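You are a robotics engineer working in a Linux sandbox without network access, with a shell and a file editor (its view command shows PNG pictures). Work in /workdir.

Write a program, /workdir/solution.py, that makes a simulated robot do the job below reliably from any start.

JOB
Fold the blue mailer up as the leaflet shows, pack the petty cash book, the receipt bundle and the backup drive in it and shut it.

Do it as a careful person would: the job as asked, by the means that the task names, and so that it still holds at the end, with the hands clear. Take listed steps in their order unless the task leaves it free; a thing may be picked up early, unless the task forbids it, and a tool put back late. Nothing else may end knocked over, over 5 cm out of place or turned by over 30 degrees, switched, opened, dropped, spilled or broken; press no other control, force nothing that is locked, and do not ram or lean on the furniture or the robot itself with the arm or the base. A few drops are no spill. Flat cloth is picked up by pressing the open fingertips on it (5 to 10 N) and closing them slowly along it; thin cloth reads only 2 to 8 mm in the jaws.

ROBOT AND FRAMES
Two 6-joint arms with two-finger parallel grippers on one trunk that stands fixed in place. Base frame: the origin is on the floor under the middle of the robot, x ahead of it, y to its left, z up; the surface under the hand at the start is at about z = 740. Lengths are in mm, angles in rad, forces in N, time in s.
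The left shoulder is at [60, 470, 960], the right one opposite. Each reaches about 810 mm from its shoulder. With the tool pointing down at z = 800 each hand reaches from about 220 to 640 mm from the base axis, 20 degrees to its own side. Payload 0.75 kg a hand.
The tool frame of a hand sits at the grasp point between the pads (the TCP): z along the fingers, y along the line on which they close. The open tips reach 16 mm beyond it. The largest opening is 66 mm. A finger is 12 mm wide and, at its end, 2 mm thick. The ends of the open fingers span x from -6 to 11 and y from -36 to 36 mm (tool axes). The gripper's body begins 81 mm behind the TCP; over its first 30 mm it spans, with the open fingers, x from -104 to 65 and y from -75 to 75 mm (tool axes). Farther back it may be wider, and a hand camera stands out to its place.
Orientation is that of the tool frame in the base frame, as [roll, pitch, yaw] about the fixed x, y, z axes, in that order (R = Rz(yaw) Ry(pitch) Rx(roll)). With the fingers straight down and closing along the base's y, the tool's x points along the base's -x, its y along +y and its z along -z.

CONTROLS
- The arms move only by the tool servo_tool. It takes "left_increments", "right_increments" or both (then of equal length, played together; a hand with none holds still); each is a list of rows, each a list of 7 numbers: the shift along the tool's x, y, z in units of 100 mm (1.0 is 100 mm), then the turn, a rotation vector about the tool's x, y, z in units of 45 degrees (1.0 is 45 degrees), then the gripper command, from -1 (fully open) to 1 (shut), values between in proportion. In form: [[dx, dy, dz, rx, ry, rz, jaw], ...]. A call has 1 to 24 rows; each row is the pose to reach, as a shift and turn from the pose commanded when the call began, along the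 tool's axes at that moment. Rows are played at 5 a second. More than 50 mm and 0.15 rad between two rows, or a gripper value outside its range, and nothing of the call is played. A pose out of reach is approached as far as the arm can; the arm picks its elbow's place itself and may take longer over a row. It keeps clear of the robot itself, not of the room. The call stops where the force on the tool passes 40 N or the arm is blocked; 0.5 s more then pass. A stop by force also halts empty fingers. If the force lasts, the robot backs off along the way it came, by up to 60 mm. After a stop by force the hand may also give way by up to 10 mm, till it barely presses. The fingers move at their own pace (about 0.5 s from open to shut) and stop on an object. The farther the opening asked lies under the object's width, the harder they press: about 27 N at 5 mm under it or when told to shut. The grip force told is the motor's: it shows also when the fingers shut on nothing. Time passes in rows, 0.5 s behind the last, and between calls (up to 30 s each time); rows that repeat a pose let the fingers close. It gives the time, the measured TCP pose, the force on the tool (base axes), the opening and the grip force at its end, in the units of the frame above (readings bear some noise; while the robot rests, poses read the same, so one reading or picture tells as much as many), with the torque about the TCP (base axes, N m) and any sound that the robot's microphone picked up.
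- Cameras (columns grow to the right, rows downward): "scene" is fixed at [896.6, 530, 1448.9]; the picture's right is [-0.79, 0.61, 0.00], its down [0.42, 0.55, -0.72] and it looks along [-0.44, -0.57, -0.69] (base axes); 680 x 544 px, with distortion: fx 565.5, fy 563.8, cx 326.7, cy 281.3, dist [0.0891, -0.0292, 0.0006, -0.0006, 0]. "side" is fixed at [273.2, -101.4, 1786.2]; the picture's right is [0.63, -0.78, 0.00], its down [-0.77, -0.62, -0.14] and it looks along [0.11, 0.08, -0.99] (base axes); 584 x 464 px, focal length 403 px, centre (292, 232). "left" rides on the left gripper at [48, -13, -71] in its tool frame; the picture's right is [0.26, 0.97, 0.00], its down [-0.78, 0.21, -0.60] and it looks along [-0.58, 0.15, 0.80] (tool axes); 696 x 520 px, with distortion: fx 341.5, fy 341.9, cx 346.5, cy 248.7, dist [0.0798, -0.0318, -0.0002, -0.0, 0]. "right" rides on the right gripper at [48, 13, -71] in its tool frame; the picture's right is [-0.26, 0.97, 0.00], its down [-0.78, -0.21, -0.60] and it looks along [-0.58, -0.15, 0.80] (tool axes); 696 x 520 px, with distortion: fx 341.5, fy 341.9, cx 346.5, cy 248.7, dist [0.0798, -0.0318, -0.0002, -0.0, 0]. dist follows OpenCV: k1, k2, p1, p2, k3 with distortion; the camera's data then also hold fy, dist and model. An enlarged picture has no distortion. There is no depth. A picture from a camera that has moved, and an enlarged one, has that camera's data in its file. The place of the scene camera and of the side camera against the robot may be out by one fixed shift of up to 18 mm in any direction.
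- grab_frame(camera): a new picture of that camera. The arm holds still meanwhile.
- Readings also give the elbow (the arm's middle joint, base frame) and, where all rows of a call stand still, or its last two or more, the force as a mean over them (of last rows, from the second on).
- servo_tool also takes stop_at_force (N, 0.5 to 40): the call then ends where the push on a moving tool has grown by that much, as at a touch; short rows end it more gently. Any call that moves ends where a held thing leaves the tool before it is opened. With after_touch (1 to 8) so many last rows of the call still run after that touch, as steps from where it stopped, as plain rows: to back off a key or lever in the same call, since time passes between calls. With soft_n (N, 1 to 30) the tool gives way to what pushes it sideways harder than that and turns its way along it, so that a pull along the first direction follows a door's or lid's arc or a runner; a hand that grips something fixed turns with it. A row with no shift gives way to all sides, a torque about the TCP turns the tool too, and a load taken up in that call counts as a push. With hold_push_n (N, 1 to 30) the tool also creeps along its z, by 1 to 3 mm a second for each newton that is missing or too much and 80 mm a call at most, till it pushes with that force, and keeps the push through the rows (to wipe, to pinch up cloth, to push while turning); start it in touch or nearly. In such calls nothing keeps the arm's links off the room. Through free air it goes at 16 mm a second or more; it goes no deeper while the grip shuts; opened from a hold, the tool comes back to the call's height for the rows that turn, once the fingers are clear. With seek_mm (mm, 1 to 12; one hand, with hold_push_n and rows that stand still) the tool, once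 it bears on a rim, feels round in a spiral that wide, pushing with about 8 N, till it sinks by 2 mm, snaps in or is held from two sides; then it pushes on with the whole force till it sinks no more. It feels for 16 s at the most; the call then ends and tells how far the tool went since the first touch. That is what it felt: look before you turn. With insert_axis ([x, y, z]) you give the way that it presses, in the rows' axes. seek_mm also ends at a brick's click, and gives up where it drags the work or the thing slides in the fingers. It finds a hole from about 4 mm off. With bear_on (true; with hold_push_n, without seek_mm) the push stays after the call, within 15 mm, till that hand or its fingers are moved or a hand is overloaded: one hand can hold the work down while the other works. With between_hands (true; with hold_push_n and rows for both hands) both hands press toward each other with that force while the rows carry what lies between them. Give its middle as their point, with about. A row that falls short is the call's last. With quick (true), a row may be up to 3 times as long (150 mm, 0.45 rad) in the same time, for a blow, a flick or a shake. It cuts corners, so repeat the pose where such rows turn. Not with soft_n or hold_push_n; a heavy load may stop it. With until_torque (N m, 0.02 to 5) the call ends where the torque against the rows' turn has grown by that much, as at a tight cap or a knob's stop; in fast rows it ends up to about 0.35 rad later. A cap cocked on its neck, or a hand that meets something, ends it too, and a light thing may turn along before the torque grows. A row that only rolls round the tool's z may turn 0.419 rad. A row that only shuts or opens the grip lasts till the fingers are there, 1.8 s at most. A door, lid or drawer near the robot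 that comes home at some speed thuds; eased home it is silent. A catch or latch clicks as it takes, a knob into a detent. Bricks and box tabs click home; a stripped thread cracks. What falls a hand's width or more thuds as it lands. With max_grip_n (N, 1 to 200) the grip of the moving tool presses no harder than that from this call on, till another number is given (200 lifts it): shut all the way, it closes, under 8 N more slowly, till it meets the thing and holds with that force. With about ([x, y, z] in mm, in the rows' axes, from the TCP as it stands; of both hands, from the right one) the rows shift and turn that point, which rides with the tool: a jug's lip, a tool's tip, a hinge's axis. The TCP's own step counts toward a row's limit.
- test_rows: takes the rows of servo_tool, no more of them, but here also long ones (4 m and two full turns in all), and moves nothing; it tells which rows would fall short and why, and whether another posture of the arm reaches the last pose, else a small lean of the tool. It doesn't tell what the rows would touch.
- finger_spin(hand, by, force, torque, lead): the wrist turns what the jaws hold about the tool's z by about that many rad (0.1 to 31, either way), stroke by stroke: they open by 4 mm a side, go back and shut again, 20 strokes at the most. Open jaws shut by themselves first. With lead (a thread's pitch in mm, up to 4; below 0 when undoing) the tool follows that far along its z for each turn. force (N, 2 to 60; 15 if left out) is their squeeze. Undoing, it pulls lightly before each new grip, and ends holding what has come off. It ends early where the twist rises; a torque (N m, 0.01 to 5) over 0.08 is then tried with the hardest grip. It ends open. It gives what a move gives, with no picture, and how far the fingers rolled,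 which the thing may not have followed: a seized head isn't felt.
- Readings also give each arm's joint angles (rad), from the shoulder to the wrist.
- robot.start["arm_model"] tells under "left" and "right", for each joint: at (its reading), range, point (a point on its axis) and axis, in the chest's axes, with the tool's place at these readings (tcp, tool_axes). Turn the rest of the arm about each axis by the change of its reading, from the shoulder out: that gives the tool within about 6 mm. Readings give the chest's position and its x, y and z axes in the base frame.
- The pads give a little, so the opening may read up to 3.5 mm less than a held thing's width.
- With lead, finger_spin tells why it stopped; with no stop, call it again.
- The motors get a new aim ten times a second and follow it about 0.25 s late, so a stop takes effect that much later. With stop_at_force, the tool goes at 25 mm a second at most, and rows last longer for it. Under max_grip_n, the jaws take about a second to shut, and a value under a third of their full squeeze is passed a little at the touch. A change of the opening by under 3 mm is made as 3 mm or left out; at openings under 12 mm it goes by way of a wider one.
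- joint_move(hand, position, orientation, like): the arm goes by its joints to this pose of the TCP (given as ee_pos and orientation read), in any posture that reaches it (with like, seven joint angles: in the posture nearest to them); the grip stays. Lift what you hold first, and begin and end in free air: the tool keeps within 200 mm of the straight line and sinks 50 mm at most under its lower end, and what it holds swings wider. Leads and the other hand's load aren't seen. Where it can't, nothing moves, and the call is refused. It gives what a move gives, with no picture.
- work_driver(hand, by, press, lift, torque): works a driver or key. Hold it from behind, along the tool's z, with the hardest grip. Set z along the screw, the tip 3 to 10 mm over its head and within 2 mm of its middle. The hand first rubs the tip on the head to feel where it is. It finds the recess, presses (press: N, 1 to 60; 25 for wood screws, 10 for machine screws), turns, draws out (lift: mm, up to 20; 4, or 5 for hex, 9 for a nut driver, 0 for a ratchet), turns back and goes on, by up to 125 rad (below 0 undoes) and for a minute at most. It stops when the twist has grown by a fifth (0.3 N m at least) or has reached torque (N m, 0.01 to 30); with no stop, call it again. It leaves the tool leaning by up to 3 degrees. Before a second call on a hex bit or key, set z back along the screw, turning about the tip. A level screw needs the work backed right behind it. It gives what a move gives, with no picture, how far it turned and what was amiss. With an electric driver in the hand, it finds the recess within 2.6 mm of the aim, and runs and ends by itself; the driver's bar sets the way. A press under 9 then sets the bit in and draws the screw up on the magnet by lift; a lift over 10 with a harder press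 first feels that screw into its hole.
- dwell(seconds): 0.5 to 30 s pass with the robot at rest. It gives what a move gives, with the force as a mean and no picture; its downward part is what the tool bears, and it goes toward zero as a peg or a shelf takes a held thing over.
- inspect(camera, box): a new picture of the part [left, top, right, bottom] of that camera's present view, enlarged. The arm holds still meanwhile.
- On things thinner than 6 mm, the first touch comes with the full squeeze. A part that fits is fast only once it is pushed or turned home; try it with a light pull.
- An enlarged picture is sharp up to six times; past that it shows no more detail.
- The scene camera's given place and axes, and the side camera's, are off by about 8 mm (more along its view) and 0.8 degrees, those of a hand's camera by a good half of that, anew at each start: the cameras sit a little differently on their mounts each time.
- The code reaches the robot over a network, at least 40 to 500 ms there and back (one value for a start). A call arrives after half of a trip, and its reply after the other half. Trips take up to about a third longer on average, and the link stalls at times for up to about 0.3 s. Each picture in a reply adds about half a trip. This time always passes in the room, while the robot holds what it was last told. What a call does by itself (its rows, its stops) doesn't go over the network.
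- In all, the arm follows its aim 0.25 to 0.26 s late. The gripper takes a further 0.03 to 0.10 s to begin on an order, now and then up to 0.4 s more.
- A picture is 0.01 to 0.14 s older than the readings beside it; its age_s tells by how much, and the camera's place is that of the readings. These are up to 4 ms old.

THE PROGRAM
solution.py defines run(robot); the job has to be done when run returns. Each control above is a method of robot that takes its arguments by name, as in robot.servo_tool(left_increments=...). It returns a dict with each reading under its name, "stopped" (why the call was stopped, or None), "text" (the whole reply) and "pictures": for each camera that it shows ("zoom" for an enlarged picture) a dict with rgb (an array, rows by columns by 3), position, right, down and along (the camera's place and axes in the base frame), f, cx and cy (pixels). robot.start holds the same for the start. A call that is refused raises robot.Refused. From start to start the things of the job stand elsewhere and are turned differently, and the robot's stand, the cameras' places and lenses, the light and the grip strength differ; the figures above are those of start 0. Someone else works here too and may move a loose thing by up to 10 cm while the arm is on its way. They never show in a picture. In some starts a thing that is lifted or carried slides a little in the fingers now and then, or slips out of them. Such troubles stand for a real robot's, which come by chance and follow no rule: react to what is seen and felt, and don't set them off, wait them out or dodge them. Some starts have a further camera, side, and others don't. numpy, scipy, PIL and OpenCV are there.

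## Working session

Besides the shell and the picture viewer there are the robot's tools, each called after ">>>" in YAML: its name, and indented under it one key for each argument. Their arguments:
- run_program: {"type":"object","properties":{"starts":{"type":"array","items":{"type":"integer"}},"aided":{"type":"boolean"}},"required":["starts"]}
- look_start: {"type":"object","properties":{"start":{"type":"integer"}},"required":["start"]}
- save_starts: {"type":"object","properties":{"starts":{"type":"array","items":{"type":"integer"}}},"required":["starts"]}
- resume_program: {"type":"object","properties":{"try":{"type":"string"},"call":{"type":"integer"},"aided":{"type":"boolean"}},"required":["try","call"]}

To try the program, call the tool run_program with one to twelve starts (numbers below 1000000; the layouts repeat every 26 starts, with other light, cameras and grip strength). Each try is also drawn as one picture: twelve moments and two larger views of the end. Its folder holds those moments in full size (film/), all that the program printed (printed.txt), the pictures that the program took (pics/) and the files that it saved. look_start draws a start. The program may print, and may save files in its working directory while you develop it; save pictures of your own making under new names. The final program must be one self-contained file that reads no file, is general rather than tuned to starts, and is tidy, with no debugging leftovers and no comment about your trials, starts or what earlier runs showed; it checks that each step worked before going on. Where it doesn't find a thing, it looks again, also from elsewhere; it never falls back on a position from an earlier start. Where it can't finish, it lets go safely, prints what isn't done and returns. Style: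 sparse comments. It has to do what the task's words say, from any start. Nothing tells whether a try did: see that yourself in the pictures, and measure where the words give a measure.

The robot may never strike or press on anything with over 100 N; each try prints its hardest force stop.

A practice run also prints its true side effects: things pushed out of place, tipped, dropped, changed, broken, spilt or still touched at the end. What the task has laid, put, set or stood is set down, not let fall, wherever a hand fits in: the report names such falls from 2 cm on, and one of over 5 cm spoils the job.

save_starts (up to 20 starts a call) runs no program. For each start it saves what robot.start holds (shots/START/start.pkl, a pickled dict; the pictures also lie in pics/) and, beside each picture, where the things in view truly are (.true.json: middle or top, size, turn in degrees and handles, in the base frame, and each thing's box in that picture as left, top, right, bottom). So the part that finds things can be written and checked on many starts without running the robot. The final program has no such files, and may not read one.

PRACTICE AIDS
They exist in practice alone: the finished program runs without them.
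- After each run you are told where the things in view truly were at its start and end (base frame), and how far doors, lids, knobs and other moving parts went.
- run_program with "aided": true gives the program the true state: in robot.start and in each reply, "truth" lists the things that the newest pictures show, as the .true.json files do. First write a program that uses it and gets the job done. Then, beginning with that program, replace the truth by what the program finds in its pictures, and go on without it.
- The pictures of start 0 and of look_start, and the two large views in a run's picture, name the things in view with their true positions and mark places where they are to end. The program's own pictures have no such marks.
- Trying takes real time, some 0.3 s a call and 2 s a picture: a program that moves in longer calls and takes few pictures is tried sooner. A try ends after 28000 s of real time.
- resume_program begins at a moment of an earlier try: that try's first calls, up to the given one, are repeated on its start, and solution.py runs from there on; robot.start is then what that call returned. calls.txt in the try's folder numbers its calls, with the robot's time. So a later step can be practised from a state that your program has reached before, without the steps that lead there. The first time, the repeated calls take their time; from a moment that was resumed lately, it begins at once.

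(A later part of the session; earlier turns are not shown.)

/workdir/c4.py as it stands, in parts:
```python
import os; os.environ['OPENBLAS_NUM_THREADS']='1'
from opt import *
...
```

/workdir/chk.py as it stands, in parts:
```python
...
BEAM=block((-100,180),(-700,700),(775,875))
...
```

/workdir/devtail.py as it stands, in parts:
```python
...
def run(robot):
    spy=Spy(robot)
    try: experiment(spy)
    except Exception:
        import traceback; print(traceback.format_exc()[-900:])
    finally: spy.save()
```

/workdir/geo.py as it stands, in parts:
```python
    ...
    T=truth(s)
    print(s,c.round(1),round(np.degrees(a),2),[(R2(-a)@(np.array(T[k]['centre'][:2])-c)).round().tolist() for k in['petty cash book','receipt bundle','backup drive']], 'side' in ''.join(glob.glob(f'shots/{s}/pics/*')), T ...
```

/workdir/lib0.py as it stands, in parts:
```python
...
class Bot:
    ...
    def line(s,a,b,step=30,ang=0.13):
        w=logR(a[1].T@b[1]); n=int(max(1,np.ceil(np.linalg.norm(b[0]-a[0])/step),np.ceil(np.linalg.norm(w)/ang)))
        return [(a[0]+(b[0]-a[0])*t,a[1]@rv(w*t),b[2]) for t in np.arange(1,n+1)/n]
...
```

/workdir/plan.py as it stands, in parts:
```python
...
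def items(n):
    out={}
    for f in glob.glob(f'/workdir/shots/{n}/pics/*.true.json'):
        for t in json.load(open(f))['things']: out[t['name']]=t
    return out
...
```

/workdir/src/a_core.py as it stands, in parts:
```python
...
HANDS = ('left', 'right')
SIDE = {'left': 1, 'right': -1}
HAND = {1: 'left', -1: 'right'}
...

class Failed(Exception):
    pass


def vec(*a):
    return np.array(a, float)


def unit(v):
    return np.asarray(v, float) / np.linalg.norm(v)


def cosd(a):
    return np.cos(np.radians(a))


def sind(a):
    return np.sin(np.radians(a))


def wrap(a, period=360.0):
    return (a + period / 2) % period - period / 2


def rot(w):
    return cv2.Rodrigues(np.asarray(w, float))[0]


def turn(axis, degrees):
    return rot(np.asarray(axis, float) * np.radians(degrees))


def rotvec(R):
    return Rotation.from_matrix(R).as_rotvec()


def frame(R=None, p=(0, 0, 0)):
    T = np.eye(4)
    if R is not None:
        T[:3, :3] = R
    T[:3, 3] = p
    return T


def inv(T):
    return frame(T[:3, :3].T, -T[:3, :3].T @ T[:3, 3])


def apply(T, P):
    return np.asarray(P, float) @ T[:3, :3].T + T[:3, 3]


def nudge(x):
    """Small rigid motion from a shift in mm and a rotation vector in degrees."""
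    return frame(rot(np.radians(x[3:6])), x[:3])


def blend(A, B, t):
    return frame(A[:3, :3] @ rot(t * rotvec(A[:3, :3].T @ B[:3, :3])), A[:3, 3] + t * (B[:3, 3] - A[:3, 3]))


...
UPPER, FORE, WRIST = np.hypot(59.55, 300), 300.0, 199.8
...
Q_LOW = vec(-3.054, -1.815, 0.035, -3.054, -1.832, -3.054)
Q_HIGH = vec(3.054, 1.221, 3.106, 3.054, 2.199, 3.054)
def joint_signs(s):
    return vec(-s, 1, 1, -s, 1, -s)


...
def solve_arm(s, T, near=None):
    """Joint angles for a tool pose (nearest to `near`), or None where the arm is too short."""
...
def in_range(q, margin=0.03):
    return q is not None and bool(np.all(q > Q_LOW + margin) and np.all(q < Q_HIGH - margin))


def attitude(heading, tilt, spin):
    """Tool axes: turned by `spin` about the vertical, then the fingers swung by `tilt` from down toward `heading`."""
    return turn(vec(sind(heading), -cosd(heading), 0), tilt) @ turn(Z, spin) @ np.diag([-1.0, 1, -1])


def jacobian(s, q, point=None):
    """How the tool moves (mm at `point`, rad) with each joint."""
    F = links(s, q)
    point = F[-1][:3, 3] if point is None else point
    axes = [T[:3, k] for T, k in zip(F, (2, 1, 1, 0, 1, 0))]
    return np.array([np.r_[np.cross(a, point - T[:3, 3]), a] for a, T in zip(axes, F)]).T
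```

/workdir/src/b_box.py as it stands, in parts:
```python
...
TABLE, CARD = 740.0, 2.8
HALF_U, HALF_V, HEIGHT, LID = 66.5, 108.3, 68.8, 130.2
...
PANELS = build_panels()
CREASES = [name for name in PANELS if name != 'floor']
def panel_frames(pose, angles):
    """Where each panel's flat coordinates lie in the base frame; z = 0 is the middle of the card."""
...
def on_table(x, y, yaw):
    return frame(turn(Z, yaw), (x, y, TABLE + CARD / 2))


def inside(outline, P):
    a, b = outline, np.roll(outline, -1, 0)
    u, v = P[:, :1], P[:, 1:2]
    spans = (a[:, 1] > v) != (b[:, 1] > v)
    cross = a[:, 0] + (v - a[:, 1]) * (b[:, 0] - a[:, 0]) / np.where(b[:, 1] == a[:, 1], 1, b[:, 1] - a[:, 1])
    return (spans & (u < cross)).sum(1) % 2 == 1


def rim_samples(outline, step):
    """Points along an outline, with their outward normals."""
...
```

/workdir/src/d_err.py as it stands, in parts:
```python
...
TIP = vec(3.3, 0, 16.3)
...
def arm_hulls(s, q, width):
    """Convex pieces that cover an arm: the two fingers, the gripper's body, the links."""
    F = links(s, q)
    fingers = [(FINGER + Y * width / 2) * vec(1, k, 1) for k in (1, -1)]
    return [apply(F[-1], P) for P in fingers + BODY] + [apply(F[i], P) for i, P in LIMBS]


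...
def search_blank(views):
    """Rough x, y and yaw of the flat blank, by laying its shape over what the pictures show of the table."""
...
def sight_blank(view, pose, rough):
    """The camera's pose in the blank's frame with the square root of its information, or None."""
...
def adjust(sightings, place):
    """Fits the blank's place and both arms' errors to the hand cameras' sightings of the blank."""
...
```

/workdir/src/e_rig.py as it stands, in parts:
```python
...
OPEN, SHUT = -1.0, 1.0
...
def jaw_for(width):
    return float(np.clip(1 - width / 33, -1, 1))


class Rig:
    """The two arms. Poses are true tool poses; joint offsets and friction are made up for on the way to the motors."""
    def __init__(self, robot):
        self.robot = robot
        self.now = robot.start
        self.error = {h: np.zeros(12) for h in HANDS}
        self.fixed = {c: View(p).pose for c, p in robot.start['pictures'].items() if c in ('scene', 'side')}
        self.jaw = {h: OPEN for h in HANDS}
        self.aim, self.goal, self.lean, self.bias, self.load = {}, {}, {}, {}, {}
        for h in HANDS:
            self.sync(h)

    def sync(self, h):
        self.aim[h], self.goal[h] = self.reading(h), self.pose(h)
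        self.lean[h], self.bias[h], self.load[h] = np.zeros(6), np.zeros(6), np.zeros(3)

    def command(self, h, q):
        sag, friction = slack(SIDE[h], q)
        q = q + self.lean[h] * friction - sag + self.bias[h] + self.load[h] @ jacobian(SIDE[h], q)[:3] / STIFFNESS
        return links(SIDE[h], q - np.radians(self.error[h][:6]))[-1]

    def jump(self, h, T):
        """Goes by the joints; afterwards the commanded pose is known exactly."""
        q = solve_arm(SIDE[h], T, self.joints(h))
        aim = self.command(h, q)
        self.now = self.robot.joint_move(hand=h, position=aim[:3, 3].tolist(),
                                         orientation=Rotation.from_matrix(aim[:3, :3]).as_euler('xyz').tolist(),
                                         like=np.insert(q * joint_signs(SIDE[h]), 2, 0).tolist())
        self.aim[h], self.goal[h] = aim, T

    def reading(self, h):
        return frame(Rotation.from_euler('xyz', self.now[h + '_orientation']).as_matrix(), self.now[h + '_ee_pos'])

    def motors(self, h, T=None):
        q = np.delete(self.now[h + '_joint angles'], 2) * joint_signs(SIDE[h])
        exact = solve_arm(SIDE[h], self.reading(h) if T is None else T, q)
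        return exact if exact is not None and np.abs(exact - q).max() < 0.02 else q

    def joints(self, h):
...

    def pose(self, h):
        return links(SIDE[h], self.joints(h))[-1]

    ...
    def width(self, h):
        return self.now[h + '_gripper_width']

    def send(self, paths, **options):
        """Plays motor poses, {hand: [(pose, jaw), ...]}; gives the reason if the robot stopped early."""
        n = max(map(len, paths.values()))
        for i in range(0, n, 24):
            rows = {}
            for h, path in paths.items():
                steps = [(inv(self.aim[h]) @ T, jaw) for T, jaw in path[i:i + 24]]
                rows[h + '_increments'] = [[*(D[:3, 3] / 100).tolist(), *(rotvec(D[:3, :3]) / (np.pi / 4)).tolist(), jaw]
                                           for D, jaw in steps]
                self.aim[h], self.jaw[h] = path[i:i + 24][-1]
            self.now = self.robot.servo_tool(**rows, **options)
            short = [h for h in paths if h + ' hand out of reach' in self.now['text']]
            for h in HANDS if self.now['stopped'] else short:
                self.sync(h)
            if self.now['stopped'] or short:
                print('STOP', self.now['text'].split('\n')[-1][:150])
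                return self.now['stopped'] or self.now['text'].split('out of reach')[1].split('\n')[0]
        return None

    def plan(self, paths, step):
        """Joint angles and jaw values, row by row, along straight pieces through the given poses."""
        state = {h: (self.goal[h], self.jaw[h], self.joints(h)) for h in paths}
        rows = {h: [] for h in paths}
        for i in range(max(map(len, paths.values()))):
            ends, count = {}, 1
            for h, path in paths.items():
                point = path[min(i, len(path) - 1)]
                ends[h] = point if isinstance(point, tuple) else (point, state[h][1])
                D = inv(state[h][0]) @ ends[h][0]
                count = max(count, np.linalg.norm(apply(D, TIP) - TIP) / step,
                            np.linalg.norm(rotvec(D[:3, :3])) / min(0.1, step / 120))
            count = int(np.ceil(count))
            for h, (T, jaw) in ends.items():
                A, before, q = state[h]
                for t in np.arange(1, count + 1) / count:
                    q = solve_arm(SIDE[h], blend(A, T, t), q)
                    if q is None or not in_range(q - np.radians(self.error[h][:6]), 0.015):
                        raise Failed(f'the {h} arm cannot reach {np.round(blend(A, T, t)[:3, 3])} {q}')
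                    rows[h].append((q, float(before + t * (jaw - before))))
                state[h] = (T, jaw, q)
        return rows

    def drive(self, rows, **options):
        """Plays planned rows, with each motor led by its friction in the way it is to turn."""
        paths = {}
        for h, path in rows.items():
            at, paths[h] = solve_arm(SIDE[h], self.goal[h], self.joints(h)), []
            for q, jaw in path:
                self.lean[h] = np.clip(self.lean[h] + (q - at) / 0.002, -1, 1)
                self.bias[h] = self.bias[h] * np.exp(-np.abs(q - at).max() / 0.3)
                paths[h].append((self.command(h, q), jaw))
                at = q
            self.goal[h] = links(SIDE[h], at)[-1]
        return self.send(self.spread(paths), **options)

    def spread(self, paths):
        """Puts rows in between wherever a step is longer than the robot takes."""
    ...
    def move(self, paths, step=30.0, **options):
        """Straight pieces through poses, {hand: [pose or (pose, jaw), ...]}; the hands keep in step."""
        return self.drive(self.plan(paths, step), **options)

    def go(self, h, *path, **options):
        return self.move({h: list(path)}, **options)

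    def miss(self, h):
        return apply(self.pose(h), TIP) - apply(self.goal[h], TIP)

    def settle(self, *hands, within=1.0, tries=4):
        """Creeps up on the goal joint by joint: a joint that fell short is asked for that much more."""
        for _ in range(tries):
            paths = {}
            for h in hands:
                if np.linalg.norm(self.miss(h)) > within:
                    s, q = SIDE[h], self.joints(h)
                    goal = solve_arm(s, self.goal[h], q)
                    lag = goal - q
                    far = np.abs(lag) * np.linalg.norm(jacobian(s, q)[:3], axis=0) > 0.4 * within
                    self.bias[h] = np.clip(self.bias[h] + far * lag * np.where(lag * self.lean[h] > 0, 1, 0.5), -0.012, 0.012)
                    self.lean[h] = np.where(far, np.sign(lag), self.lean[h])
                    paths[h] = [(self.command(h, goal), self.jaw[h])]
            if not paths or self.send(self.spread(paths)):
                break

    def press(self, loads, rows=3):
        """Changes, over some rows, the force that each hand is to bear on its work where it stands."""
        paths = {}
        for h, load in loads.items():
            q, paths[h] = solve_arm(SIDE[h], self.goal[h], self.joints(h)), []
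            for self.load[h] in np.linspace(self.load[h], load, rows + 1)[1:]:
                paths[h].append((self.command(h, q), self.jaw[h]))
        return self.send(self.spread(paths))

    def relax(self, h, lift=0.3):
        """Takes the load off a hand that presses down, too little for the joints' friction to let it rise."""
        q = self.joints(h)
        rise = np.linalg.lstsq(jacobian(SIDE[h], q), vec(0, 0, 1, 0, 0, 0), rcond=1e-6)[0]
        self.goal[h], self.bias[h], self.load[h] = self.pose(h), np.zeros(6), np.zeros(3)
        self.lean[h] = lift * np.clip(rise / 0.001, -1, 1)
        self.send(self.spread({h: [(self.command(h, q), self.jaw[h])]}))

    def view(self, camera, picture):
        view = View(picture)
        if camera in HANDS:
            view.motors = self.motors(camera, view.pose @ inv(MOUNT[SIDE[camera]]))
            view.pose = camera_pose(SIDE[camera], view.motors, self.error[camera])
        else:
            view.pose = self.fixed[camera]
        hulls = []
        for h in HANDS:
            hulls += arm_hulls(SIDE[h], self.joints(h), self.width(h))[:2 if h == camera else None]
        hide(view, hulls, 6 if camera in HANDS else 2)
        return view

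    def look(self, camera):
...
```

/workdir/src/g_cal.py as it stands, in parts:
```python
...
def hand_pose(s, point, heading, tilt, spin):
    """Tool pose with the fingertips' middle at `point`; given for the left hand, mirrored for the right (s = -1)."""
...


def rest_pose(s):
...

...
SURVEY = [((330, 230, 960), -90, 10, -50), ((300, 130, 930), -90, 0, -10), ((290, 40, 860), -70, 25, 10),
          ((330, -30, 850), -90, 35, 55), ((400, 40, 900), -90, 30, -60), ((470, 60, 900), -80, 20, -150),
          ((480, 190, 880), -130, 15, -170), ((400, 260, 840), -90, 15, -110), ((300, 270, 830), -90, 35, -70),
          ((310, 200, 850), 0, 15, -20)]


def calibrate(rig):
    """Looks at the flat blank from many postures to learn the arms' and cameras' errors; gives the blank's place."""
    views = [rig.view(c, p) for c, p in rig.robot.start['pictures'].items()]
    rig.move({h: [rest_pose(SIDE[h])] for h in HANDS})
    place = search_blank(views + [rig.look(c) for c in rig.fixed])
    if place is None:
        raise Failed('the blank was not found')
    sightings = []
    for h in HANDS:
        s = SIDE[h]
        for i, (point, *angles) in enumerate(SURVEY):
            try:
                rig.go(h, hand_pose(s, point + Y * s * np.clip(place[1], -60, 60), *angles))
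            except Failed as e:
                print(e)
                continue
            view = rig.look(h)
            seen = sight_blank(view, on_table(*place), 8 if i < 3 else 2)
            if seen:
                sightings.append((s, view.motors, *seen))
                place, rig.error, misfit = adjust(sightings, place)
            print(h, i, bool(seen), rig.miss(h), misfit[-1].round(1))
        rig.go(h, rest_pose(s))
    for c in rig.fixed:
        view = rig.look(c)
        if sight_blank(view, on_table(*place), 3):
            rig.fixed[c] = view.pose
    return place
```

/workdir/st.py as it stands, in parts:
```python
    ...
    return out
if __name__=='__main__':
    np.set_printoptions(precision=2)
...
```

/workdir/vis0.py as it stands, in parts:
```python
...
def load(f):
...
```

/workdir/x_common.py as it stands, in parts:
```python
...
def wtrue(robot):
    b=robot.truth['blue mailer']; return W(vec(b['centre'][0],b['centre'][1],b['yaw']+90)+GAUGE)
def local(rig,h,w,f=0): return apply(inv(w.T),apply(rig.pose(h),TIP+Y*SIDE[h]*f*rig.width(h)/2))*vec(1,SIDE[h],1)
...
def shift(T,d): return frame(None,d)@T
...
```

```bash
cd /workdir
python3 - <<'E'
import re
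s=open('src/a_core.py').read()
s=s.replace('''class Failed(Exception):
    pass
''','''class Failed(Exception):
    pass


class Blocked(Failed):
    pass
''')
s=s.replace('''def nudge(x):''','''def shift(T, d):
    return frame(None, d) @ T


def nudge(x):''')
open('src/a_core.py','w').write(s)
s=open('src/e_rig.py').read()
a=s.index("            short = [h for h in paths"); b=s.index("    def plan(self")
s=s[:a]+'''            if self.now['stopped'] or 'out of reach' in self.now['text']:
                for h in HANDS:
                    self.sync(h)
                raise Blocked(self.now['stopped'] or 'a pose was out of reach')

'''+s[b:]
s=s.replace("; gives the reason if the robot stopped early.",".")
a=s.index("    def plan(self"); b=s.index("    def drive(self")
s=s[:a]+'''    def plan(self, paths, step, by_joints=False):
        """Joint angles and jaw values, row by row, on the way through the given poses."""
        state = {h: (self.goal[h], self.jaw[h], solve_arm(SIDE[h], self.goal[h], self.joints(h))) for h in paths}
        rows = {h: [] for h in paths}
        for i in range(max(map(len, paths.values()))):
            ends, count = {}, 1
            for h, path in paths.items():
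                point = path[min(i, len(path) - 1)]
                T, jaw = point if isinstance(point, tuple) else (point, state[h][1])
                ends[h] = (T, jaw, self.solve(h, T, None if by_joints else state[h][2]))
                D = inv(state[h][0]) @ T
                count = max(count, np.linalg.norm(apply(D, TIP) - TIP) / step,
                            np.linalg.norm(rotvec(D[:3, :3])) / min(0.125, step / 120),
                            np.abs(ends[h][2] - state[h][2]).max() / 0.15 * by_joints)
            count = int(np.ceil(count))
            for h, (T, jaw, end) in ends.items():
                A, before, begin = state[h]
                q = begin
                for t in np.arange(1, count + 1) / count:
                    q = begin + t * (end - begin) if by_joints else self.solve(h, blend(A, T, t), q)
                    rows[h].append((q, float(before + t * (jaw - before))))
                state[h] = (T, jaw, q)
        return rows

    def solve(self, h, T, near):
        q = solve_arm(SIDE[h], T, near)
        if q is None or not in_range(q - np.radians(self.error[h][:6]), 0.015):
            raise Failed(f'the {h} arm cannot reach {np.round(T[:3, 3])}')
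        return q

'''+s[b:]
s=s.replace("        return self.send(self.spread(paths), **options)","        self.send(self.spread(paths), **options)")
s=s.replace("        return self.drive(self.plan(paths, step), **options)","        self.drive(self.plan(paths, step), **options)")
s=s.replace('''        return self.move({h: list(path)}, **options)
''','''        self.move({h: list(path)}, **options)

    def swing(self, paths):
        """Like move, but by the joints: for free air."""
        self.drive(self.plan(paths, 40.0, by_joints=True))

    def grip(self, h, jaw, force=200):
        self.send({h: [(self.aim[h], jaw)]}, max_grip_n=force)

    def wait(self, seconds):
        self.now = self.robot.dwell(seconds=seconds)

    def tip(self, h):
        return apply(self.pose(h), TIP)
''')
s=s.replace("return apply(self.pose(h), TIP) - apply(self.goal[h], TIP)","return self.tip(h) - apply(self.goal[h], TIP)")
s=s.replace('''            if not paths or self.send(self.spread(paths)):
                break
''','''            if not paths:
                break
            self.send(self.spread(paths))
''')
s=s.replace("        return self.send(self.spread(paths))\n","        self.send(self.spread(paths))\n")
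a=s.index("    def relax(self"); b=s.index("    def view(self")
s=s[:a]+'''    def relax(self, *hands, lift=0.3):
        """Takes the load off hands that press down, too little for the joints' friction to let them rise."""
        paths = {}
        for h in hands:
            q = self.joints(h)
            rise = np.linalg.lstsq(jacobian(SIDE[h], q), vec(0, 0, 1, 0, 0, 0), rcond=1e-6)[0]
            self.goal[h], self.bias[h], self.load[h] = self.pose(h), np.zeros(6), np.zeros(3)
            self.lean[h] = lift * np.clip(rise / 0.001, -1, 1)
            paths[h] = [(self.command(h, q), self.jaw[h])]
        self.send(self.spread(paths))

'''+s[b:]
s=s.replace('''        q = solve_arm(SIDE[h], T, self.joints(h))
        aim = self.command(h, q)
        self.now = self.robot.joint_move''','''        q = self.solve(h, T, None)
        aim = self.command(h, q)
        self.now = self.robot.joint_move''')
open('src/e_rig.py','w').write(s)
s=open('src/g_cal.py').read()
a=s.index("def calibrate")
s=s[:a]+'''SURVEY_PAIRS = [(0, 0), (1, 9), (2, 8), (3, 7), (4, 7), (5, 6), (6, 5), (7, 4), (8, 3), (9, 2), (0, 1)]


def calibrate(rig):
    """Looks at the flat blank from many postures to learn the arms' and cameras' errors; gives the blank's place."""
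    views = [rig.view(c, p) for c, p in rig.robot.start['pictures'].items()]
    for h in HANDS:
        rig.jump(h, rest_pose(SIDE[h]))
    place = search_blank(views + [rig.look(c) for c in rig.fixed])
    if place is None:
        raise Failed('the blank was not found')
    sightings, across = [], np.clip(place[1], -50, 50)
    for n, pair in enumerate(SURVEY_PAIRS):
        rig.swing({h: [hand_pose(SIDE[h], SURVEY[i][0] + Y * SIDE[h] * across, *SURVEY[i][1:])]
                   for h, i in zip(HANDS, pair)})
        for h in HANDS:
            view = rig.look(h)
            seen = sight_blank(view, on_table(*place), 8 if n < 3 else 2)
            if seen:
                sightings.append((SIDE[h], view.motors, *seen))
        if sightings:
            place, rig.error, misfit = adjust(sightings, place)
    print('CAL', len(sightings), misfit.round(1).max())
    rig.swing({h: [rest_pose(SIDE[h])] for h in HANDS})
    for c in rig.fixed:
        view = rig.look(c)
        if sight_blank(view, on_table(*place), 3):
            rig.fixed[c] = view.pose
    return place
'''
s=s.replace("((310, 200, 850), 0, 15, -20)]\n\n\nSURVEY_PAIRS","((310, 200, 850), 0, 15, -20)]\nSURVEY_PAIRS")
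open('src/g_cal.py','w').write(s)
E
cat > src/h_job.py <<'E'


# ---------------------------------------------------------------- the job

BOOK, RECEIPTS, DRIVE = 'petty cash book', 'receipt bundle', 'backup drive'
THICK = 15.0
PARKING = {RECEIPTS: vec(285, -480), BOOK: vec(430, -460), DRIVE: vec(420, 470)}
FIRST_PLACE, WORK_PLACE = vec(322, 10, 0), vec(395, 0, 0)
LETTER = {1: 'L', -1: 'R'}


def within_reach(s, point, spin=None):
    """A fingertip pose at a point of the base frame, leaning from the shoulder as far as the reach asks."""
    dx, dy = point[:2] - vec(60, 470 * s)
    heading = np.degrees(np.arctan2(dy, dx))
    tilt = np.degrees(np.arcsin(np.clip((np.hypot(dx, dy) - 515) / 216, 0.1, 0.9)))
    R = attitude(heading, tilt, heading if spin is None else spin)
    return frame(R, point - R @ TIP)


def polar(r, angle, behind=0.0):
    """A point `r` along a panel that stands at `angle`, and `behind` its middle plane: (along the flat, off it)."""
    return vec(r * cosd(angle) + behind * sind(angle), r * sind(angle) - behind * cosd(angle))


def stages(a, b, step):
    return np.linspace(a, b, max(1, int(np.ceil(abs(b - a) / step))) + 1)


class Job:
    def __init__(self, robot):
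        self.rig = Rig(robot)
        self.place = None
        self.angles = dict.fromkeys(CREASES, 0.0)
        self.items = {}
        self.holder = None

    # ---- poses in the box's frame, given for the left hand and mirrored for the right

    def ground(self, place=None):
        x, y, yaw = self.place if place is None else place
        return frame(turn(Z, yaw), (x, y, TABLE))

    def at(self, s, point, heading, tilt, spin, finger=0.0):
        """Tool pose with `point` at the fingertips' middle, or `finger` mm from it along the jaws' line."""
        return self.ground() @ hand_pose(s, vec(*point), heading, tilt, spin) @ frame(None, (0, -s * finger, 0))

    def clamp(self, s, panel, angles, point, slant, flipped=False):
        """Tool pose with the jaws across a flap at a point of the flat blank; `slant` turns the fingers toward +u."""
        z, y = vec(sind(slant), -s * cosd(slant), 0), Z * s * (1 if flipped else -1)
        R = np.c_[np.cross(y, z), y, z]
        F = panel_frames(shift(self.ground(), Z * 2.1), {**self.angles, **angles})[panel]
        return F @ frame(R, vec(point[0], s * point[1], 0) - R @ TIP)

    def ready(self, s, spin=-45):
        return self.at(s, (-50, 205, 140), -90, 15, spin)

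    def stand_by(self, *sides):
        self.rig.swing({HAND[s]: [self.ready(s)] for s in sides})

    # ---- pressing and dragging

    def press_on(self, poses, force):
        """Sets shut fingertips down from just above and bears on what lies under them."""
        self.rig.move({h: [shift(T, Z * 13)] for h, T in poses.items()})
        self.rig.move({h: [T] for h, T in poses.items()}, step=3)
        self.rig.press({h: -force * Z for h in poses})

    def lift_off(self, hands, height):
        rig = self.rig
        rig.relax(*hands)
        rig.move({h: [shift(rig.goal[h], Z * z) for z in (4, 12, height)] for h in hands}, step=25)

    def drag(self, paths, force, step):
        self.rig.swing({h: [(shift(path[0], Z * 90), SHUT)] for h, path in paths.items()})
        self.press_on({h: path[0] for h, path in paths.items()}, force)
        self.rig.move({h: path[1:] for h, path in paths.items()}, step=step)
        self.lift_off(list(paths), 100)

    def hold(self, s, point, angles, force):
        """One fingertip holds the blank down while the other hand works."""
        self.let_go()
        h, T = HAND[s], self.at(s, (*point, 1), *angles)
        self.rig.swing({h: [(self.ready(s, np.clip(angles[2], -150, 60)), SHUT), shift(T, Z * 95)]})
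        self.press_on({h: T}, force)
        self.holder = s

    def let_go(self):
        if self.holder:
            s, self.holder = self.holder, None
            self.lift_off([HAND[s]], 95)
            self.stand_by(s)

    def clear_table(self):
        """Slides the three things aside, within easy reach and out of the blank's way."""
        for names in ((RECEIPTS, DRIVE), (BOOK,)):
            for _ in range(4):
                self.find_items()
                paths = {}
                for name in names:
                    s, here = int(np.sign(PARKING[name][1])), self.items[name][:2]
                    if np.linalg.norm(here - PARKING[name]) > 35:
                        via = vec(455, -340) if name == BOOK and here[0] > 480 else (here + PARKING[name]) / 2
                        points = np.vstack([np.linspace(here, via, 4), np.linspace(via, PARKING[name], 4)[1:]])
                        paths[HAND[s]] = [within_reach(s, vec(*p, TABLE + THICK - 1)) for p in points]
                if not paths:
                    break
                self.drag(paths, 4, 12)
                self.rig.swing({h: [rest_pose(SIDE[h])] for h in paths})
            else:
                raise Failed('the things could not be slid aside')

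    def shift_blank(self, target, point, spin):
        for _ in range(3):
            self.observe('shift')
            if np.abs(self.place - target)[:2].max() < 12 and abs(self.place[2] - target[2]) < 4:
                return
            places = np.linspace(self.place, target, 5)
            self.drag({HAND[s]: [within_reach(s, apply(self.ground(p), (point[0], s * point[1], 1)), p[2] + s * spin)
                                 for p in places] for s in (1, -1)}, 7, 7)
            self.stand_by(1, -1)
        raise Failed('the blank could not be slid into place')

    # ---- getting a flap off the table

    def pry(self, s, flaps, u, root, length, end, spin, enough):
        """Lifts a flap by a light pressure on its edge until its crease keeps it off the table."""
        rig, h = self.rig, HAND[s]

        def tip(r, z):
            return self.at(s, (u, root + r + 6, z), -90, 5, spin, 33 * cosd(spin))
        for attempt in range(5):
            rig.swing({h: [(tip(length, 75), OPEN)]})
            self.observe('pry', h)
            if sum(self.angles[name] for name in flaps) > enough:
                return
            if attempt == 4:
                raise Failed('a flap could not be lifted off the table')
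            rig.go(h, tip(length, 10))
            rig.settle(h, tries=2)
            rig.go(h, tip(length, -2), step=2)
            table = rig.pose(h)[2, 3] - tip(length, 0)[2, 3]
            rig.relax(h, lift=0.1)
            rig.grip(h, SHUT, 2)
            rig.go(h, tip(length, table - 2), step=2)
            rig.press({h: -6 * Z}, rows=1)
            rig.load[h] = np.zeros(3)
            rig.go(h, *[tip(*(polar(length, a) + (0, table))) for a in stages(0, end, 7)], step=3)
            self.note('pried', h)
            rig.wait(4)
            self.note('held', h)
            rig.grip(h, OPEN)
            rig.go(h, shift(rig.goal[h], Z * 30))

    def catch(self, h, T):
        """Slides the lower open finger under a raised flap and shuts the jaws on it."""
        rig = self.rig
        outside = shift(T, -45 * unit(T[:3, 2] * (1, 1, 0)))
        rig.swing({h: [(shift(outside, Z * 70), OPEN)]})
        rig.go(h, outside, step=20)
        rig.settle(h, tries=3)
        rig.go(h, T, step=6)
        rig.go(h, (T, jaw_for(16)))
        rig.grip(h, SHUT)
        self.note('caught', h)
        return rig.width(h) > 0.8

    def slip_off(self, *hands):
        rig = self.rig
        rig.move({h: [(rig.goal[h], jaw_for(34))] * 2 + [rig.goal[h] @ frame(None, -70 * Z)] for h in hands}, step=20)

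    # ---- front and back walls

    def start_back_wall(self):
        def grip(wall, wing):
            return self.clamp(1, 'wingL', {'back': wall, 'lid': 0, 'wingL': wing}, (185, 135), -15, flipped=True)
        self.hold(-1, (185, 45), (-50, 22, -60), 14)
        self.pry(1, ['wingL'], 208, 97, 60.5, 28, 0, 8)
        self.hold(-1, (-35, 65), (-30, 15, -90), 20)
        self.observe('wing')
        self.rig.swing({'left': [self.at(1, (170, 210, 120), -100, 25, -100)]})
        if not self.catch('left', grip(0, 44)):
            raise Failed('the lid wing was not caught')
        self.rig.go('left', *[grip(a, 44 - 0.35 * a) for a in stages(0, 112, 8)], step=10)
        self.rig.wait(5)
        self.note('top', 'left')
        self.rig.go('left', *[grip(a, 5) for a in stages(112, 68, 8)], step=14)
        self.slip_off('left')
        self.angles.update(back=52, wingL=16)
        self.stand_by(1)
        self.let_go()

    def start_front_wall(self):
        def grip(wall, ear):
            return self.clamp(1, 'earFL', {'front': wall, 'earFL': ear}, (-103, 143), 15)
        self.pry(1, ['earFL'], -96, 105, 62.5, 45, 0, 8)
        if not self.catch('left', grip(0, 44)):
            raise Failed('the front ear was not caught')
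        self.rig.go('left', *[grip(a, 44 + 0.18 * a) for a in stages(0, 64, 8)], step=10)
        self.rig.wait(4)
        self.note('top', 'left')
        self.rig.go('left', grip(52, 48), grip(42, 42), step=14)
        self.slip_off('left')
        self.angles.update(front=35, earFL=32)

    def crease_front_wall(self, end):
        def tip(a):
            lean, below = np.interp(a, [14, 45, 100, 150], [6, 12, 5, 0]), np.interp(a, [14, 60], [14, 11])
            r, z = polar(68.7, a, 1.4) - (below * np.tan(np.radians(lean + 4)) + np.interp(a, [25, 60], [4, 0]), below)
            if a > 70:
                r, z = polar(57, a, 2)
            du, dv = np.tan(np.radians([lean, -15]))
            return self.at(1, (-66.5 - r, 38, z + 2), np.degrees(np.arctan2(dv, du)),
                           np.degrees(np.arctan(np.hypot(du, dv))), 90, 33)
        rig = self.rig
        rig.swing({'left': [(self.ready(1, 30), OPEN)]})
        self.observe('front', 'left')
        begin = min(self.angles['front'], 75)
        outside = shift(tip(begin), -11 * self.ground()[:3, 0])
        rig.swing({'left': [shift(outside, Z * 60)]})
        rig.go('left', outside, step=15)
        rig.go('left', *[tip(a) for a in stages(begin, end, 14)], step=7)
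        rig.settle('left', tries=1)
        rig.wait(5)
        self.note('front held', 'left')
        rig.go('left', *[tip(a) for a in stages(end, 76, 20)], shift(tip(76), Z * 60), step=15)
        self.angles.update(front=88, earFL=0)
        self.stand_by(1)

    def crease_back_wall(self, end):
        def rod(a, v=84):
            u, z = polar(76, a, 6)
            return self.at(1, (66.5 + u, v, z + 2), -100, 65, -100)
        rig, begin = self.rig, min(self.angles['back'], 80) - 8
        rig.swing({'left': [(self.at(1, (20, 250, 140), -100, 40, -100), SHUT), shift(rod(begin, 220), Z * 50)]})
        rig.go('left', rod(begin, 190), rod(begin, 120))
        rig.go('left', rod(begin), *[rod(a) for a in stages(begin, end, 11)[1:]], step=7)
        rig.settle('left', tries=2)
        rig.wait(5)
        self.note('back held', 'left')
        rig.go('left', *[rod(a) for a in stages(end, 74, 15)], rod(74, 215), step=15)
        self.angles.update(back=88)
        self.stand_by(1)

    def raise_walls(self):
        self.shift_blank(FIRST_PLACE, (100, 135), -15)
        self.start_back_wall()
        self.shift_blank(WORK_PLACE, (10, 140), -75)
        self.mark('pose2')
        self.hold(-1, (22, 28), (-90, 22, 100), 24)
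        self.start_front_wall()
        self.mark('frontstart')
        self.repeat('the front wall', ['front'], 83, self.crease_front_wall, (154, 160, 165))
        self.hold(-1, (-20, 160), (-90, 40, -120), 20)
        self.observe('back', 'left')
        self.mark('front')
        self.repeat('the back wall', ['back'], 83, self.crease_back_wall, (158, 163, 167))

    def repeat(self, what, creases, enough, step, ends):
        """Over-folds further and further, until the creases stay where they are needed."""
        for end in ends:
            step(end)
            self.observe(what)
            if min(self.angles[name] for name in creases) > enough:
                return
        raise Failed(what + ' would not stay folded')

    # ---- ears and side walls

    def crease_ear(self, s, k, end):
        """Pushes a front (k = -1) or back (k = 1) ear round into the box."""
        def tip(a):
            v, u = polar(52, a, 5)
            if k < 0:
                angles = np.interp(a, [35, 80], [-70, -88]), 47, -60
            else:
                angles = np.interp(a, [0, 55, 105, 143], [-110, -88, -88, -75]), 54, np.interp(a, [105, 143], [0, 10])
            return self.at(s, (k * (66.5 - u), 105 + v, 25), *angles)
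        rig, h, name = self.rig, HAND[s], 'ear' + 'FB'[k > 0] + LETTER[s]
        begin = min(self.angles[name], 70) - 20
        outside = tip(begin) @ frame(None, -45 * Z)
        rig.swing({h: [(shift(outside, Z * 60), SHUT)]})
        rig.go(h, outside, tip(begin))
        rig.go(h, *[tip(a) for a in stages(begin, end, 15)[1:]], step=7)
        rig.settle(h, tries=1)
        rig.wait(5)
        self.note(name + ' held', h)
        rig.go(h, *[tip(a) for a in stages(end, 70, 20)], tip(70) @ frame(None, -70 * Z), step=15)
        self.angles[name] = 88
        self.stand_by(s)

    def hold_floor(self, s):
        if self.holder != s:
            self.hold(s, (-12, 55), (-90, 10, -180), 20)
            self.observe('held floor')

    def fold_ears(self, s):
        self.hold_floor(-s)
        for k in (-1, 1):
            self.repeat('an ear', ['ear' + 'FB'[k > 0] + LETTER[s]], 78, lambda end: self.crease_ear(s, k, end),
                        (148, 155, 160))

    def roll_side(self, s):
        """The leading fingertip curls the side flap over the ears; the jaws then pinch it into its slots."""
        def jaws(v, z, tilt, gap):
            return self.at(s, (-20, v, z), -90, tilt, -180, gap / 2), jaw_for(gap)
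        rig, h, k = self.rig, HAND[s], LETTER[s]
        self.hold_floor(-s)
        rig.swing({h: [self.ready(s, -150)]})
        self.pry(s, ['outer' + k, 'top' + k, 'inner' + k], -10, 184.2, 67.3, 55, -180, 20)
        self.mark('pried' + k)
        frames = panel_frames(frame(None, Z * 2.1), self.angles)
        v, z = apply(frames['inner' + k], (0, s * 251.5, 0))[1:] * (s, 1)
        rig.swing({h: [jaws(v + 20, z + 45, 48, 0)]})
        rig.go(h, jaws(v + 16, max(z - 18, 5), 48, 0), step=15)
        rig.settle(h, tries=1)
        for part in ([(v, max(z - 18, 5), 48, 0), (222, 37, 48, 0), (197, 63, 48, 0), (169, 86, 48, 0), (140, 100, 44, 20),
                      (112, 103, 38, 52)],
                     [(88, 99, 34, 62), (68, 86, 24, 58), (58, 68, 12, 57), (60, 52, 4, 54)],
                     [(70, 38, 0, 44), (86, 29, 0, 27), (98, 26, 0, 14)]):
            rig.go(h, *[jaws(*p) for p in part], step=6)
            self.note('roll', h)
        rig.grip(h, SHUT)
        self.note('pinched', h)
        rig.go(h, jaws(94, 26, 0, 22), jaws(88, 26, 0, 34), jaws(88, 100, 0, 34), step=15)
        self.angles.update({'outer' + k: 90, 'top' + k: 90, 'inner' + k: 90})
        self.stand_by(s)
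        self.observe('rolled')
        if self.angles['top' + k] + self.angles['inner' + k] < 170:
            raise Failed('a side wall did not catch in its slots')

    # ---- packing

    def pack(self, name, level):
        rig = self.rig
        self.find_items()
        s = int(np.sign(self.items[name][1]))
        h = HAND[s]

        def grasp(z):
            x, y, yaw = self.items[name]
            return hand_pose(s, vec(x, s * y, TABLE + z), 0, 0, wrap(s * yaw + 45, 180) - 45)

        def inside_box(z, v=12):
            return self.at(s, (-6, v, z), 0, 0, -90)
        rig.swing({h: [(grasp(100), OPEN)]})
        self.find_items(h)
        rig.go(h, grasp(28))
        rig.settle(h)
        rig.go(h, grasp(4), step=6)
        rig.grip(h, SHUT, 20)
        self.note('gripped', h)
        rig.go(h, grasp(30), step=10)
        rig.swing({h: [inside_box(30, 260), inside_box(92, 200)]})
        floor = CARD + level * THICK + 4
        rig.go(h, inside_box(92), inside_box(floor + 14), step=22)
        rig.settle(h, within=2, tries=1)
        rig.go(h, inside_box(floor - 2), step=4)
        self.note('set', h)
        rig.grip(h, jaw_for(64))
        rig.go(h, inside_box(floor + 25), inside_box(95), inside_box(110, 150), step=22)
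        self.stand_by(s)
        self.observe('packed')

    # ---- the lid

    def start_wings(self):
        def grip(s, a):
            return self.clamp(s, 'wing' + LETTER[s], {'wing' + LETTER[s]: a}, (218, 135), -38)
        rig, sides = self.rig, (1, -1)
        begin = {s: self.angles['wing' + LETTER[s]] for s in sides}
        rig.swing({HAND[s]: [(grip(s, begin[s]) @ frame(None, -70 * Z), jaw_for(50))] for s in sides})
        rig.move({HAND[s]: [grip(s, begin[s]), (grip(s, begin[s]), SHUT), grip(s, begin[s])] for s in sides}, step=15)
        self.note('wings', *HANDS)
        rig.move({HAND[s]: [grip(s, a) for a in np.linspace(begin[s], 92, 11)] for s in sides}, step=12)
        rig.wait(4)
        self.note('wings held', *HANDS)
        rig.move({HAND[s]: [grip(s, a) for a in (80, 68, 56)] for s in sides}, step=15)
        self.slip_off(*HANDS)
        self.angles.update(wingL=52, wingR=52)
        self.stand_by(1, -1)
        self.observe('wings')

    def crease_wings(self, end):
        """Pinches each wing against the lid."""
        def jaws(s, a, out=0):
            v, u = polar(45, a, 2)
            gap = (u + 2) / 0.95 + np.interp(a, [50, 90, 110], [16, 4, 0]) if a > 50 else 54
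            lean = (lid[0] - 66.5) * 1.0
            return self.at(s, (66.5 + lean - u, 97 + v + out, lid[2]), -108, 65, -108, -gap / 2), jaw_for(gap)
        rig, sides = self.rig, (1, -1)
        lid = apply(panel_frames(frame(None, Z * 2.1), self.angles)['lid'], (214, 0, 0))
        begin = min(self.angles['wingL'], self.angles['wingR'], 85) - 12
        rig.swing({HAND[s]: [jaws(s, begin, 70)] for s in sides})
        rig.move({HAND[s]: [jaws(s, begin, 10)] for s in sides})
        rig.move({HAND[s]: [jaws(s, a) for a in stages(begin, end, 12)] for s in sides}, step=5)
        rig.wait(6)
        self.note('wings pinched', *HANDS)
        rig.move({HAND[s]: [jaws(s, a) for a in stages(end, 80, 20)] + [jaws(s, 80, 100)] for s in sides}, step=12)
        self.angles.update(wingL=93, wingR=93)
        self.stand_by(1, -1)

    def lower_lid(self):
        def rod(a, r, v=80):
            z, u = polar(r, a, 5)
            return self.at(-1, (66.5 - u, v, 71 + z), -100, 62, -100)
        rig = self.rig
        begin = self.angles['back'] + self.angles['lid'] - 90 - 10
        rig.swing({'right': [(rod(begin, 112, 190), SHUT)]})
        rig.go('right', rod(begin, 112))
        rig.go('right', *[rod(a, np.interp(a, [0, 45], [112, 100])) for a in stages(begin, 88, 10)], step=6)
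        rig.wait(4)
        self.note('lid held', 'right')
        rig.go('right', *[rod(a, 100) for a in (75, 60, 45)], rod(45, 100, 190), step=15)
        self.angles.update(lid=52)
        self.stand_by(-1)
        self.observe('lid')

    def tuck_tip(self, lid, tuck, r, tilt, behind=4):
        z, u = polar(LID, lid) + polar(r, lid + tuck, behind)
        return self.at(1, (66.5 - u, 20, 70.5 + z), -25, tilt, -25)

    def tuck_in(self):
        rig = self.rig

        def stop(u, z):
            return self.at(-1, (u, 0, z), -105, 35, 0)
        rig.swing({'right': [(self.at(-1, (110, 170, 120), -105, 35, 0), SHUT), stop(105, 70)]})
        rig.go('right', stop(95, 48), stop(74, 48), step=10)
        self.mark('stop')
        for attempt in range(4):
            lid, tuck = self.angles['back'] + self.angles['lid'] - 90, self.angles['tuck']
            rig.swing({'left': [(self.tuck_tip(lid, tuck, 44, 25, 45), SHUT)]})
            if tuck < 30:
                path = [(lid, tuck, 44, 25), (70, 3, 44, 25), (88, 8, 44, 25), (89, 30, 44, 30), (88, 55, 44, 40),
                        (84, 78, 44, 50)]
                rig.go('left', *[self.tuck_tip(*p) for p in path], step=5)
                rig.wait(5)
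                self.note('tuck held', *HANDS)
                rig.go('left', *[self.tuck_tip(*p, 25) for p in path[:2:-1]], self.tuck_tip(55, 30, 44, 25, 40), step=15)
                self.angles.update(tuck=42)
            else:
                path = [(lid, tuck, 40, 30), (70, tuck + 10, 40, 38), (70, 80, 38, 48), (66, 94, 36, 52), (60, 108, 32, 52),
                        (60, 115, 32, 52)]
                rig.go('left', *[self.tuck_tip(*p) for p in path], step=4)
                self.note('tuck in', *HANDS)
                rig.go('left', self.tuck_tip(66, 114, 31, 52), self.tuck_tip(72, 110, 30, 52), step=4)
                self.note('tuck down', *HANDS)
                rig.go('left', self.tuck_tip(70, 110, 26, 52, 30), shift(self.tuck_tip(70, 110, 26, 52, 30), Z * 60), step=10)
                self.angles.update(lid=68, tuck=103)
            self.stand_by(1)
            self.observe('tuck')
            if self.angles['tuck'] > 85:
                break
        else:
            raise Failed('the tuck flap did not go in')
        rig.go('right', stop(100, 60), self.at(-1, (110, 170, 120), -105, 35, 0))
        self.stand_by(-1)

    def press_lid(self):
        def tip(a):
            z, u = polar(112, a, 2)
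            return self.at(1, (66.5 - u, 15, 71 + z), -80, 20, -80)
        rig = self.rig
        rig.swing({'left': [(tip(45), SHUT)]})
        rig.go('left', *[tip(a) for a in stages(55, 90, 7)], step=5)
        rig.press({'left': -10 * Z})
        rig.wait(4)
        self.note('pressed', 'left')
        self.lift_off(['left'], 80)
        self.angles.update(lid=90, tuck=90)
        self.stand_by(1)
        self.observe('shut')

    def steps(self):
        return [('clear', self.clear_table), ('walls', self.raise_walls),
                ('earsL', lambda: self.fold_ears(1)), ('earsR', lambda: self.fold_ears(-1)),
                ('rollR', lambda: self.roll_side(-1)), ('rollL', lambda: self.roll_side(1)), ('free', self.let_go),
                ('book', lambda: self.pack(BOOK, 0)), ('receipts', lambda: self.pack(RECEIPTS, 1)),
                ('drive', lambda: self.pack(DRIVE, 2)), ('wings0', self.start_wings),
                ('wings', lambda: self.repeat('the wings', ['wingL', 'wingR'], 86, self.crease_wings, (157, 162, 166))),
                ('lid', self.lower_lid), ('tuck', self.tuck_in), ('press', self.press_lid)]
E
cat > dry.py <<'E'
import os; os.environ['OPENBLAS_NUM_THREADS']='1'
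from opt import *
import inspect as insp
from st import *  if False else None
E
cat > dry.py <<'E'
import os; os.environ['OPENBLAS_NUM_THREADS']='1'
from dev import *
from scipy.spatial import ConvexHull
import inspect as insp
NAMES=['fA','fB','rail','d405','bridge','cam','neck','upper','fore','fore2','wrist']
def plate2(o):
    g=np.stack(np.meshgrid(np.arange(o[:,0].min(),o[:,0].max(),12),np.arange(o[:,1].min(),o[:,1].max(),12)),-1).reshape(-1,2)
    g=g[inside(o,g)]; return np.vstack([np.c_[g,np.zeros(len(g))],rim_samples(o,5)[0]])
PL2={n:plate2(p[3]) for n,p in PANELS.items()}
EQ=lambda H: np.unique(ConvexHull(H).equations.round(5),axis=0)
def dense(H): return np.linspace(H[:,None],H[None],5).reshape(-1,3)
def gap(A,B):
    if np.linalg.norm(A.mean(0)-B.mean(0))>260: return 99
    f=lambda A,B:(dense(B)@(e:=EQ(A))[:,:3].T+e[:,3]).max(1).min()
    return min(f(A,B),f(B,A))
class Fake:
    def __init__(s):
        s.cmd={h:rest_pose(SIDE[h]) for h in HANDS}; s.w={h:66. for h in HANDS}; s.t=0; s.n=0; s.job=None; s.q={h:solve_arm(SIDE[h],s.cmd[h]) for h in HANDS}
        s.start={**s.reply(),'pictures':{}}; s.on=True
    def reply(s):
        r={'stopped':None,'text':'','time':s.t}
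        for h in HANDS:
            T=s.cmd[h]; r.update({h+'_ee_pos':T[:3,3],h+'_orientation':Rotation.from_matrix(T[:3,:3]).as_euler('xyz'),h+'_joint angles':np.insert(s.q[h]*joint_signs(SIDE[h]),2,0),h+'_force':[0,0,0],h+'_gripper_width':max(s.w[h],1.8)})
        return r
    def dwell(s,seconds): s.t+=seconds+0.6; s.n+=1; return s.reply()
    def joint_move(s,hand,position,orientation,like):
        s.cmd[hand]=frame(Rotation.from_euler('xyz',orientation).as_matrix(),position); s.q[hand]=solve_arm(SIDE[hand],s.cmd[hand]); s.t+=2.5; return s.reply()
    def servo_tool(s,**k):
        T0=dict(s.cmd); hs=[h for h in HANDS if h+'_increments' in k]; n=len(k[hs[0]+'_increments']); s.t+=0.75+0.2*n; s.n+=1; worst={}
        def rec(key,d,lim):
            if d<lim: worst[key]=min(worst.get(key,99),round(d))
        j=s.job
        if s.on and j.place is not None:
            F=panel_frames(on_table(*j.place),j.angles); P=[(m,apply(F[m],PL2[m])) for m in PANELS]; allP=np.vstack([p for m,p in P]); lab=sum([[m]*len(p) for m,p in P],[])
        for i in range(n):
            for h in hs:
                r=np.array(k[h+'_increments'][i]); s.cmd[h]=T0[h]@frame(rot(r[3:6]*np.pi/4),r[:3]*100); s.w[h]=33*(1-r[6]); s.q[h]=solve_arm(SIDE[h],s.cmd[h],s.q[h])
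            if not s.on or (n-1-i)%2: continue
            HH={h:arm_hulls(SIDE[h],s.q[h],s.w[h]) for h in HANDS}
            for h in hs:
                q=s.q[h]; m=np.degrees(np.minimum(q-Q_LOW,Q_HIGH-q)); rec(f'{h[0]}.j{m.argmin()}',m.min(),9); rec(h[0]+'.sing',np.degrees(q[4]),14)
                for nm,H in zip(NAMES,HH[h]):
                    if nm=='upper': continue
                    lo=H[H[:,2]<885]
                    if len(lo): rec(f'{h[0]}.{nm}-BEAM',lo[:,0].min()-195,3)
                    if nm not in('fA','fB'): rec(f'{h[0]}.{nm}-TABLE',H[:,2].min()-TABLE,14)
                    if j.place is not None and nm!='fore':
                        e=EQ(H); d=(allP@e[:,:3].T+e[:,3]).max(1); a=d.argmin()
                        if nm in('fA','fB'):
                            if 'swing' in [f.function for f in insp.stack(0)[:6]]: rec(f'{h[0]}.f-{lab[a]}',d[a]-1.4,8)
                        else: rec(f'{h[0]}.{nm}-{lab[a]}',d[a]-1.4,8)
            if np.linalg.norm(s.cmd['left'][:3,3]-s.cmd['right'][:3,3])<330:
                for na,A in zip(NAMES,HH['left']):
                    for nb,B in zip(NAMES,HH['right']):
                        if 'upper' not in(na,nb): rec(f'HH {na}-{nb}',gap(A,B),18)
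        if worst:
            st=[f'{f.function}:{f.lineno}' for f in insp.stack(0) if f.filename.endswith(('h_job.py','g_cal.py'))]
            print(f'{s.t:.0f}',' '.join(st[:2]),worst)
        return s.reply()
import builtins
def slack(s,q): return np.zeros(6),np.zeros(6)
STIFFNESS=STIFFNESS*1e6
class Dry(Job):
    n=0
    def observe(s,tag,*a):
        if tag=='shift' and getattr(s,'dragged',0): s.place=s.dragged_to; s.dragged=0
        if tag=='pry':
            fr=insp.stack(0)[1].frame.f_locals
            if fr['attempt']:
                for f in fr['flaps']: s.angles[f]=0 if f[:3]=='out' else 15 if f[:3] in('top','inn','win') else 26
    def drag(s,paths,force,step):
        loc=insp.stack(0)[1].frame.f_locals; Job.drag(s,paths,force,step)
        if 'target' in loc: s.place=loc['target']
        else:
            for n in loc['names']: s.items[n]=vec(*PARKING[n],s.items[n][2])
    def find_items(s,*a): pass
    def note(s,*a): pass
    def mark(s,*a): pass
if __name__=='__main__':
    n=int(sys.argv[1]); o={}
    for f in glob.glob(f'shots/{n}/pics/*.true.json'):
        for t in json.load(open(f))['things']: o[t['name']]=t
    f=Fake(); j=f.job=Dry(f); b=o['blue mailer']; j.place=vec(*b['centre'][:2],b['yaw']+90)
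    j.items={k:vec(*o[k]['centre'][:2],o[k]['yaw']+90) for k in PARKING}
    want=sys.argv[2:]
    if 'cal' in want:
        for pair in SURVEY_PAIRS: j.rig.swing({h:[hand_pose(SIDE[h],SURVEY[i][0]+Y*SIDE[h]*np.clip(j.place[1],-50,50),*SURVEY[i][1:])] for h,i in zip(HANDS,pair)}); print(pair)
        j.rig.swing({h:[rest_pose(SIDE[h])] for h in HANDS}); want.remove('cal')
        if not want: sys.exit()
    for name,step in j.steps():
        f.on=not want or name in want
        if f.on: print('==',name,round(f.t),f.n)
        step()
        if want and name==want[-1]: break
    print('time',f.t,f.n)
E
time (python3 dry.py 0 cal clear walls)
```

```text
(0, 0)
(1, 9)
(2, 8)
(3, 7)
(4, 7)
(5, 6)
(6, 5)
(7, 4)
(8, 3)
(9, 2)
(0, 1)
== clear 37 12
== walls 77 30
130 press_on:65 hold:85 {'r.rail-BEAM': -8}
132 press_on:66 hold:85 {'r.rail-BEAM': -8}
134 press_on:67 hold:85 {'r.rail-BEAM': -12}
152 catch:159 start_back_wall:182 {'l.j5': 3}
153 catch:160 start_back_wall:182 {'l.j5': 7}
159 catch:162 start_back_wall:182 {'l.j5': 7}
160 catch:163 start_back_wall:182 {'l.j5': 7}
161 catch:164 start_back_wall:182 {'l.j5': 7}
185 lift_off:71 let_go:91 {'r.rail-BEAM': -10}
187 lift_off:72 let_go:91 {'r.rail-BEAM': -11}
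198 drag:77 shift_blank:119 {'l.rail-wingL': -11, 'r.rail-wingR': -8}
199 lift_off:71 drag:78 {'l.rail-wingL': -12, 'r.rail-wingR': -2}
201 lift_off:72 drag:78 {'l.rail-wingL': -5, 'r.rail-wingR': 7}
241 catch:159 start_front_wall:197 {'l.cam-BEAM': 2}
242 catch:160 start_front_wall:197 {'l.cam-BEAM': -6, 'l.wrist-BEAM': -12}
243 catch:161 start_front_wall:197 {'l.cam-BEAM': -7}
244 catch:161 start_front_wall:197 {'l.cam-BEAM': -4, 'l.wrist-BEAM': -13}
245 catch:161 start_front_wall:197 {'l.cam-BEAM': -8}
247 catch:162 start_front_wall:197 {'l.cam-BEAM': -2, 'l.wrist-BEAM': -10}
290 lift_off:71 let_go:91 {'r.rail-front': 5}
316 crease_back_wall:237 repeat:262 {'l.rail-wingL': -4, 'l.d405-wingL': 5, 'l.bridge-wingL': 7, 'l.neck-wingL': 8}
331 crease_back_wall:241 repeat:262 {'l.rail-wingL': -8}
time 334.2499999999998 145
real	0m7.513s
user	0m6.942s
sys	0m0.230s
```

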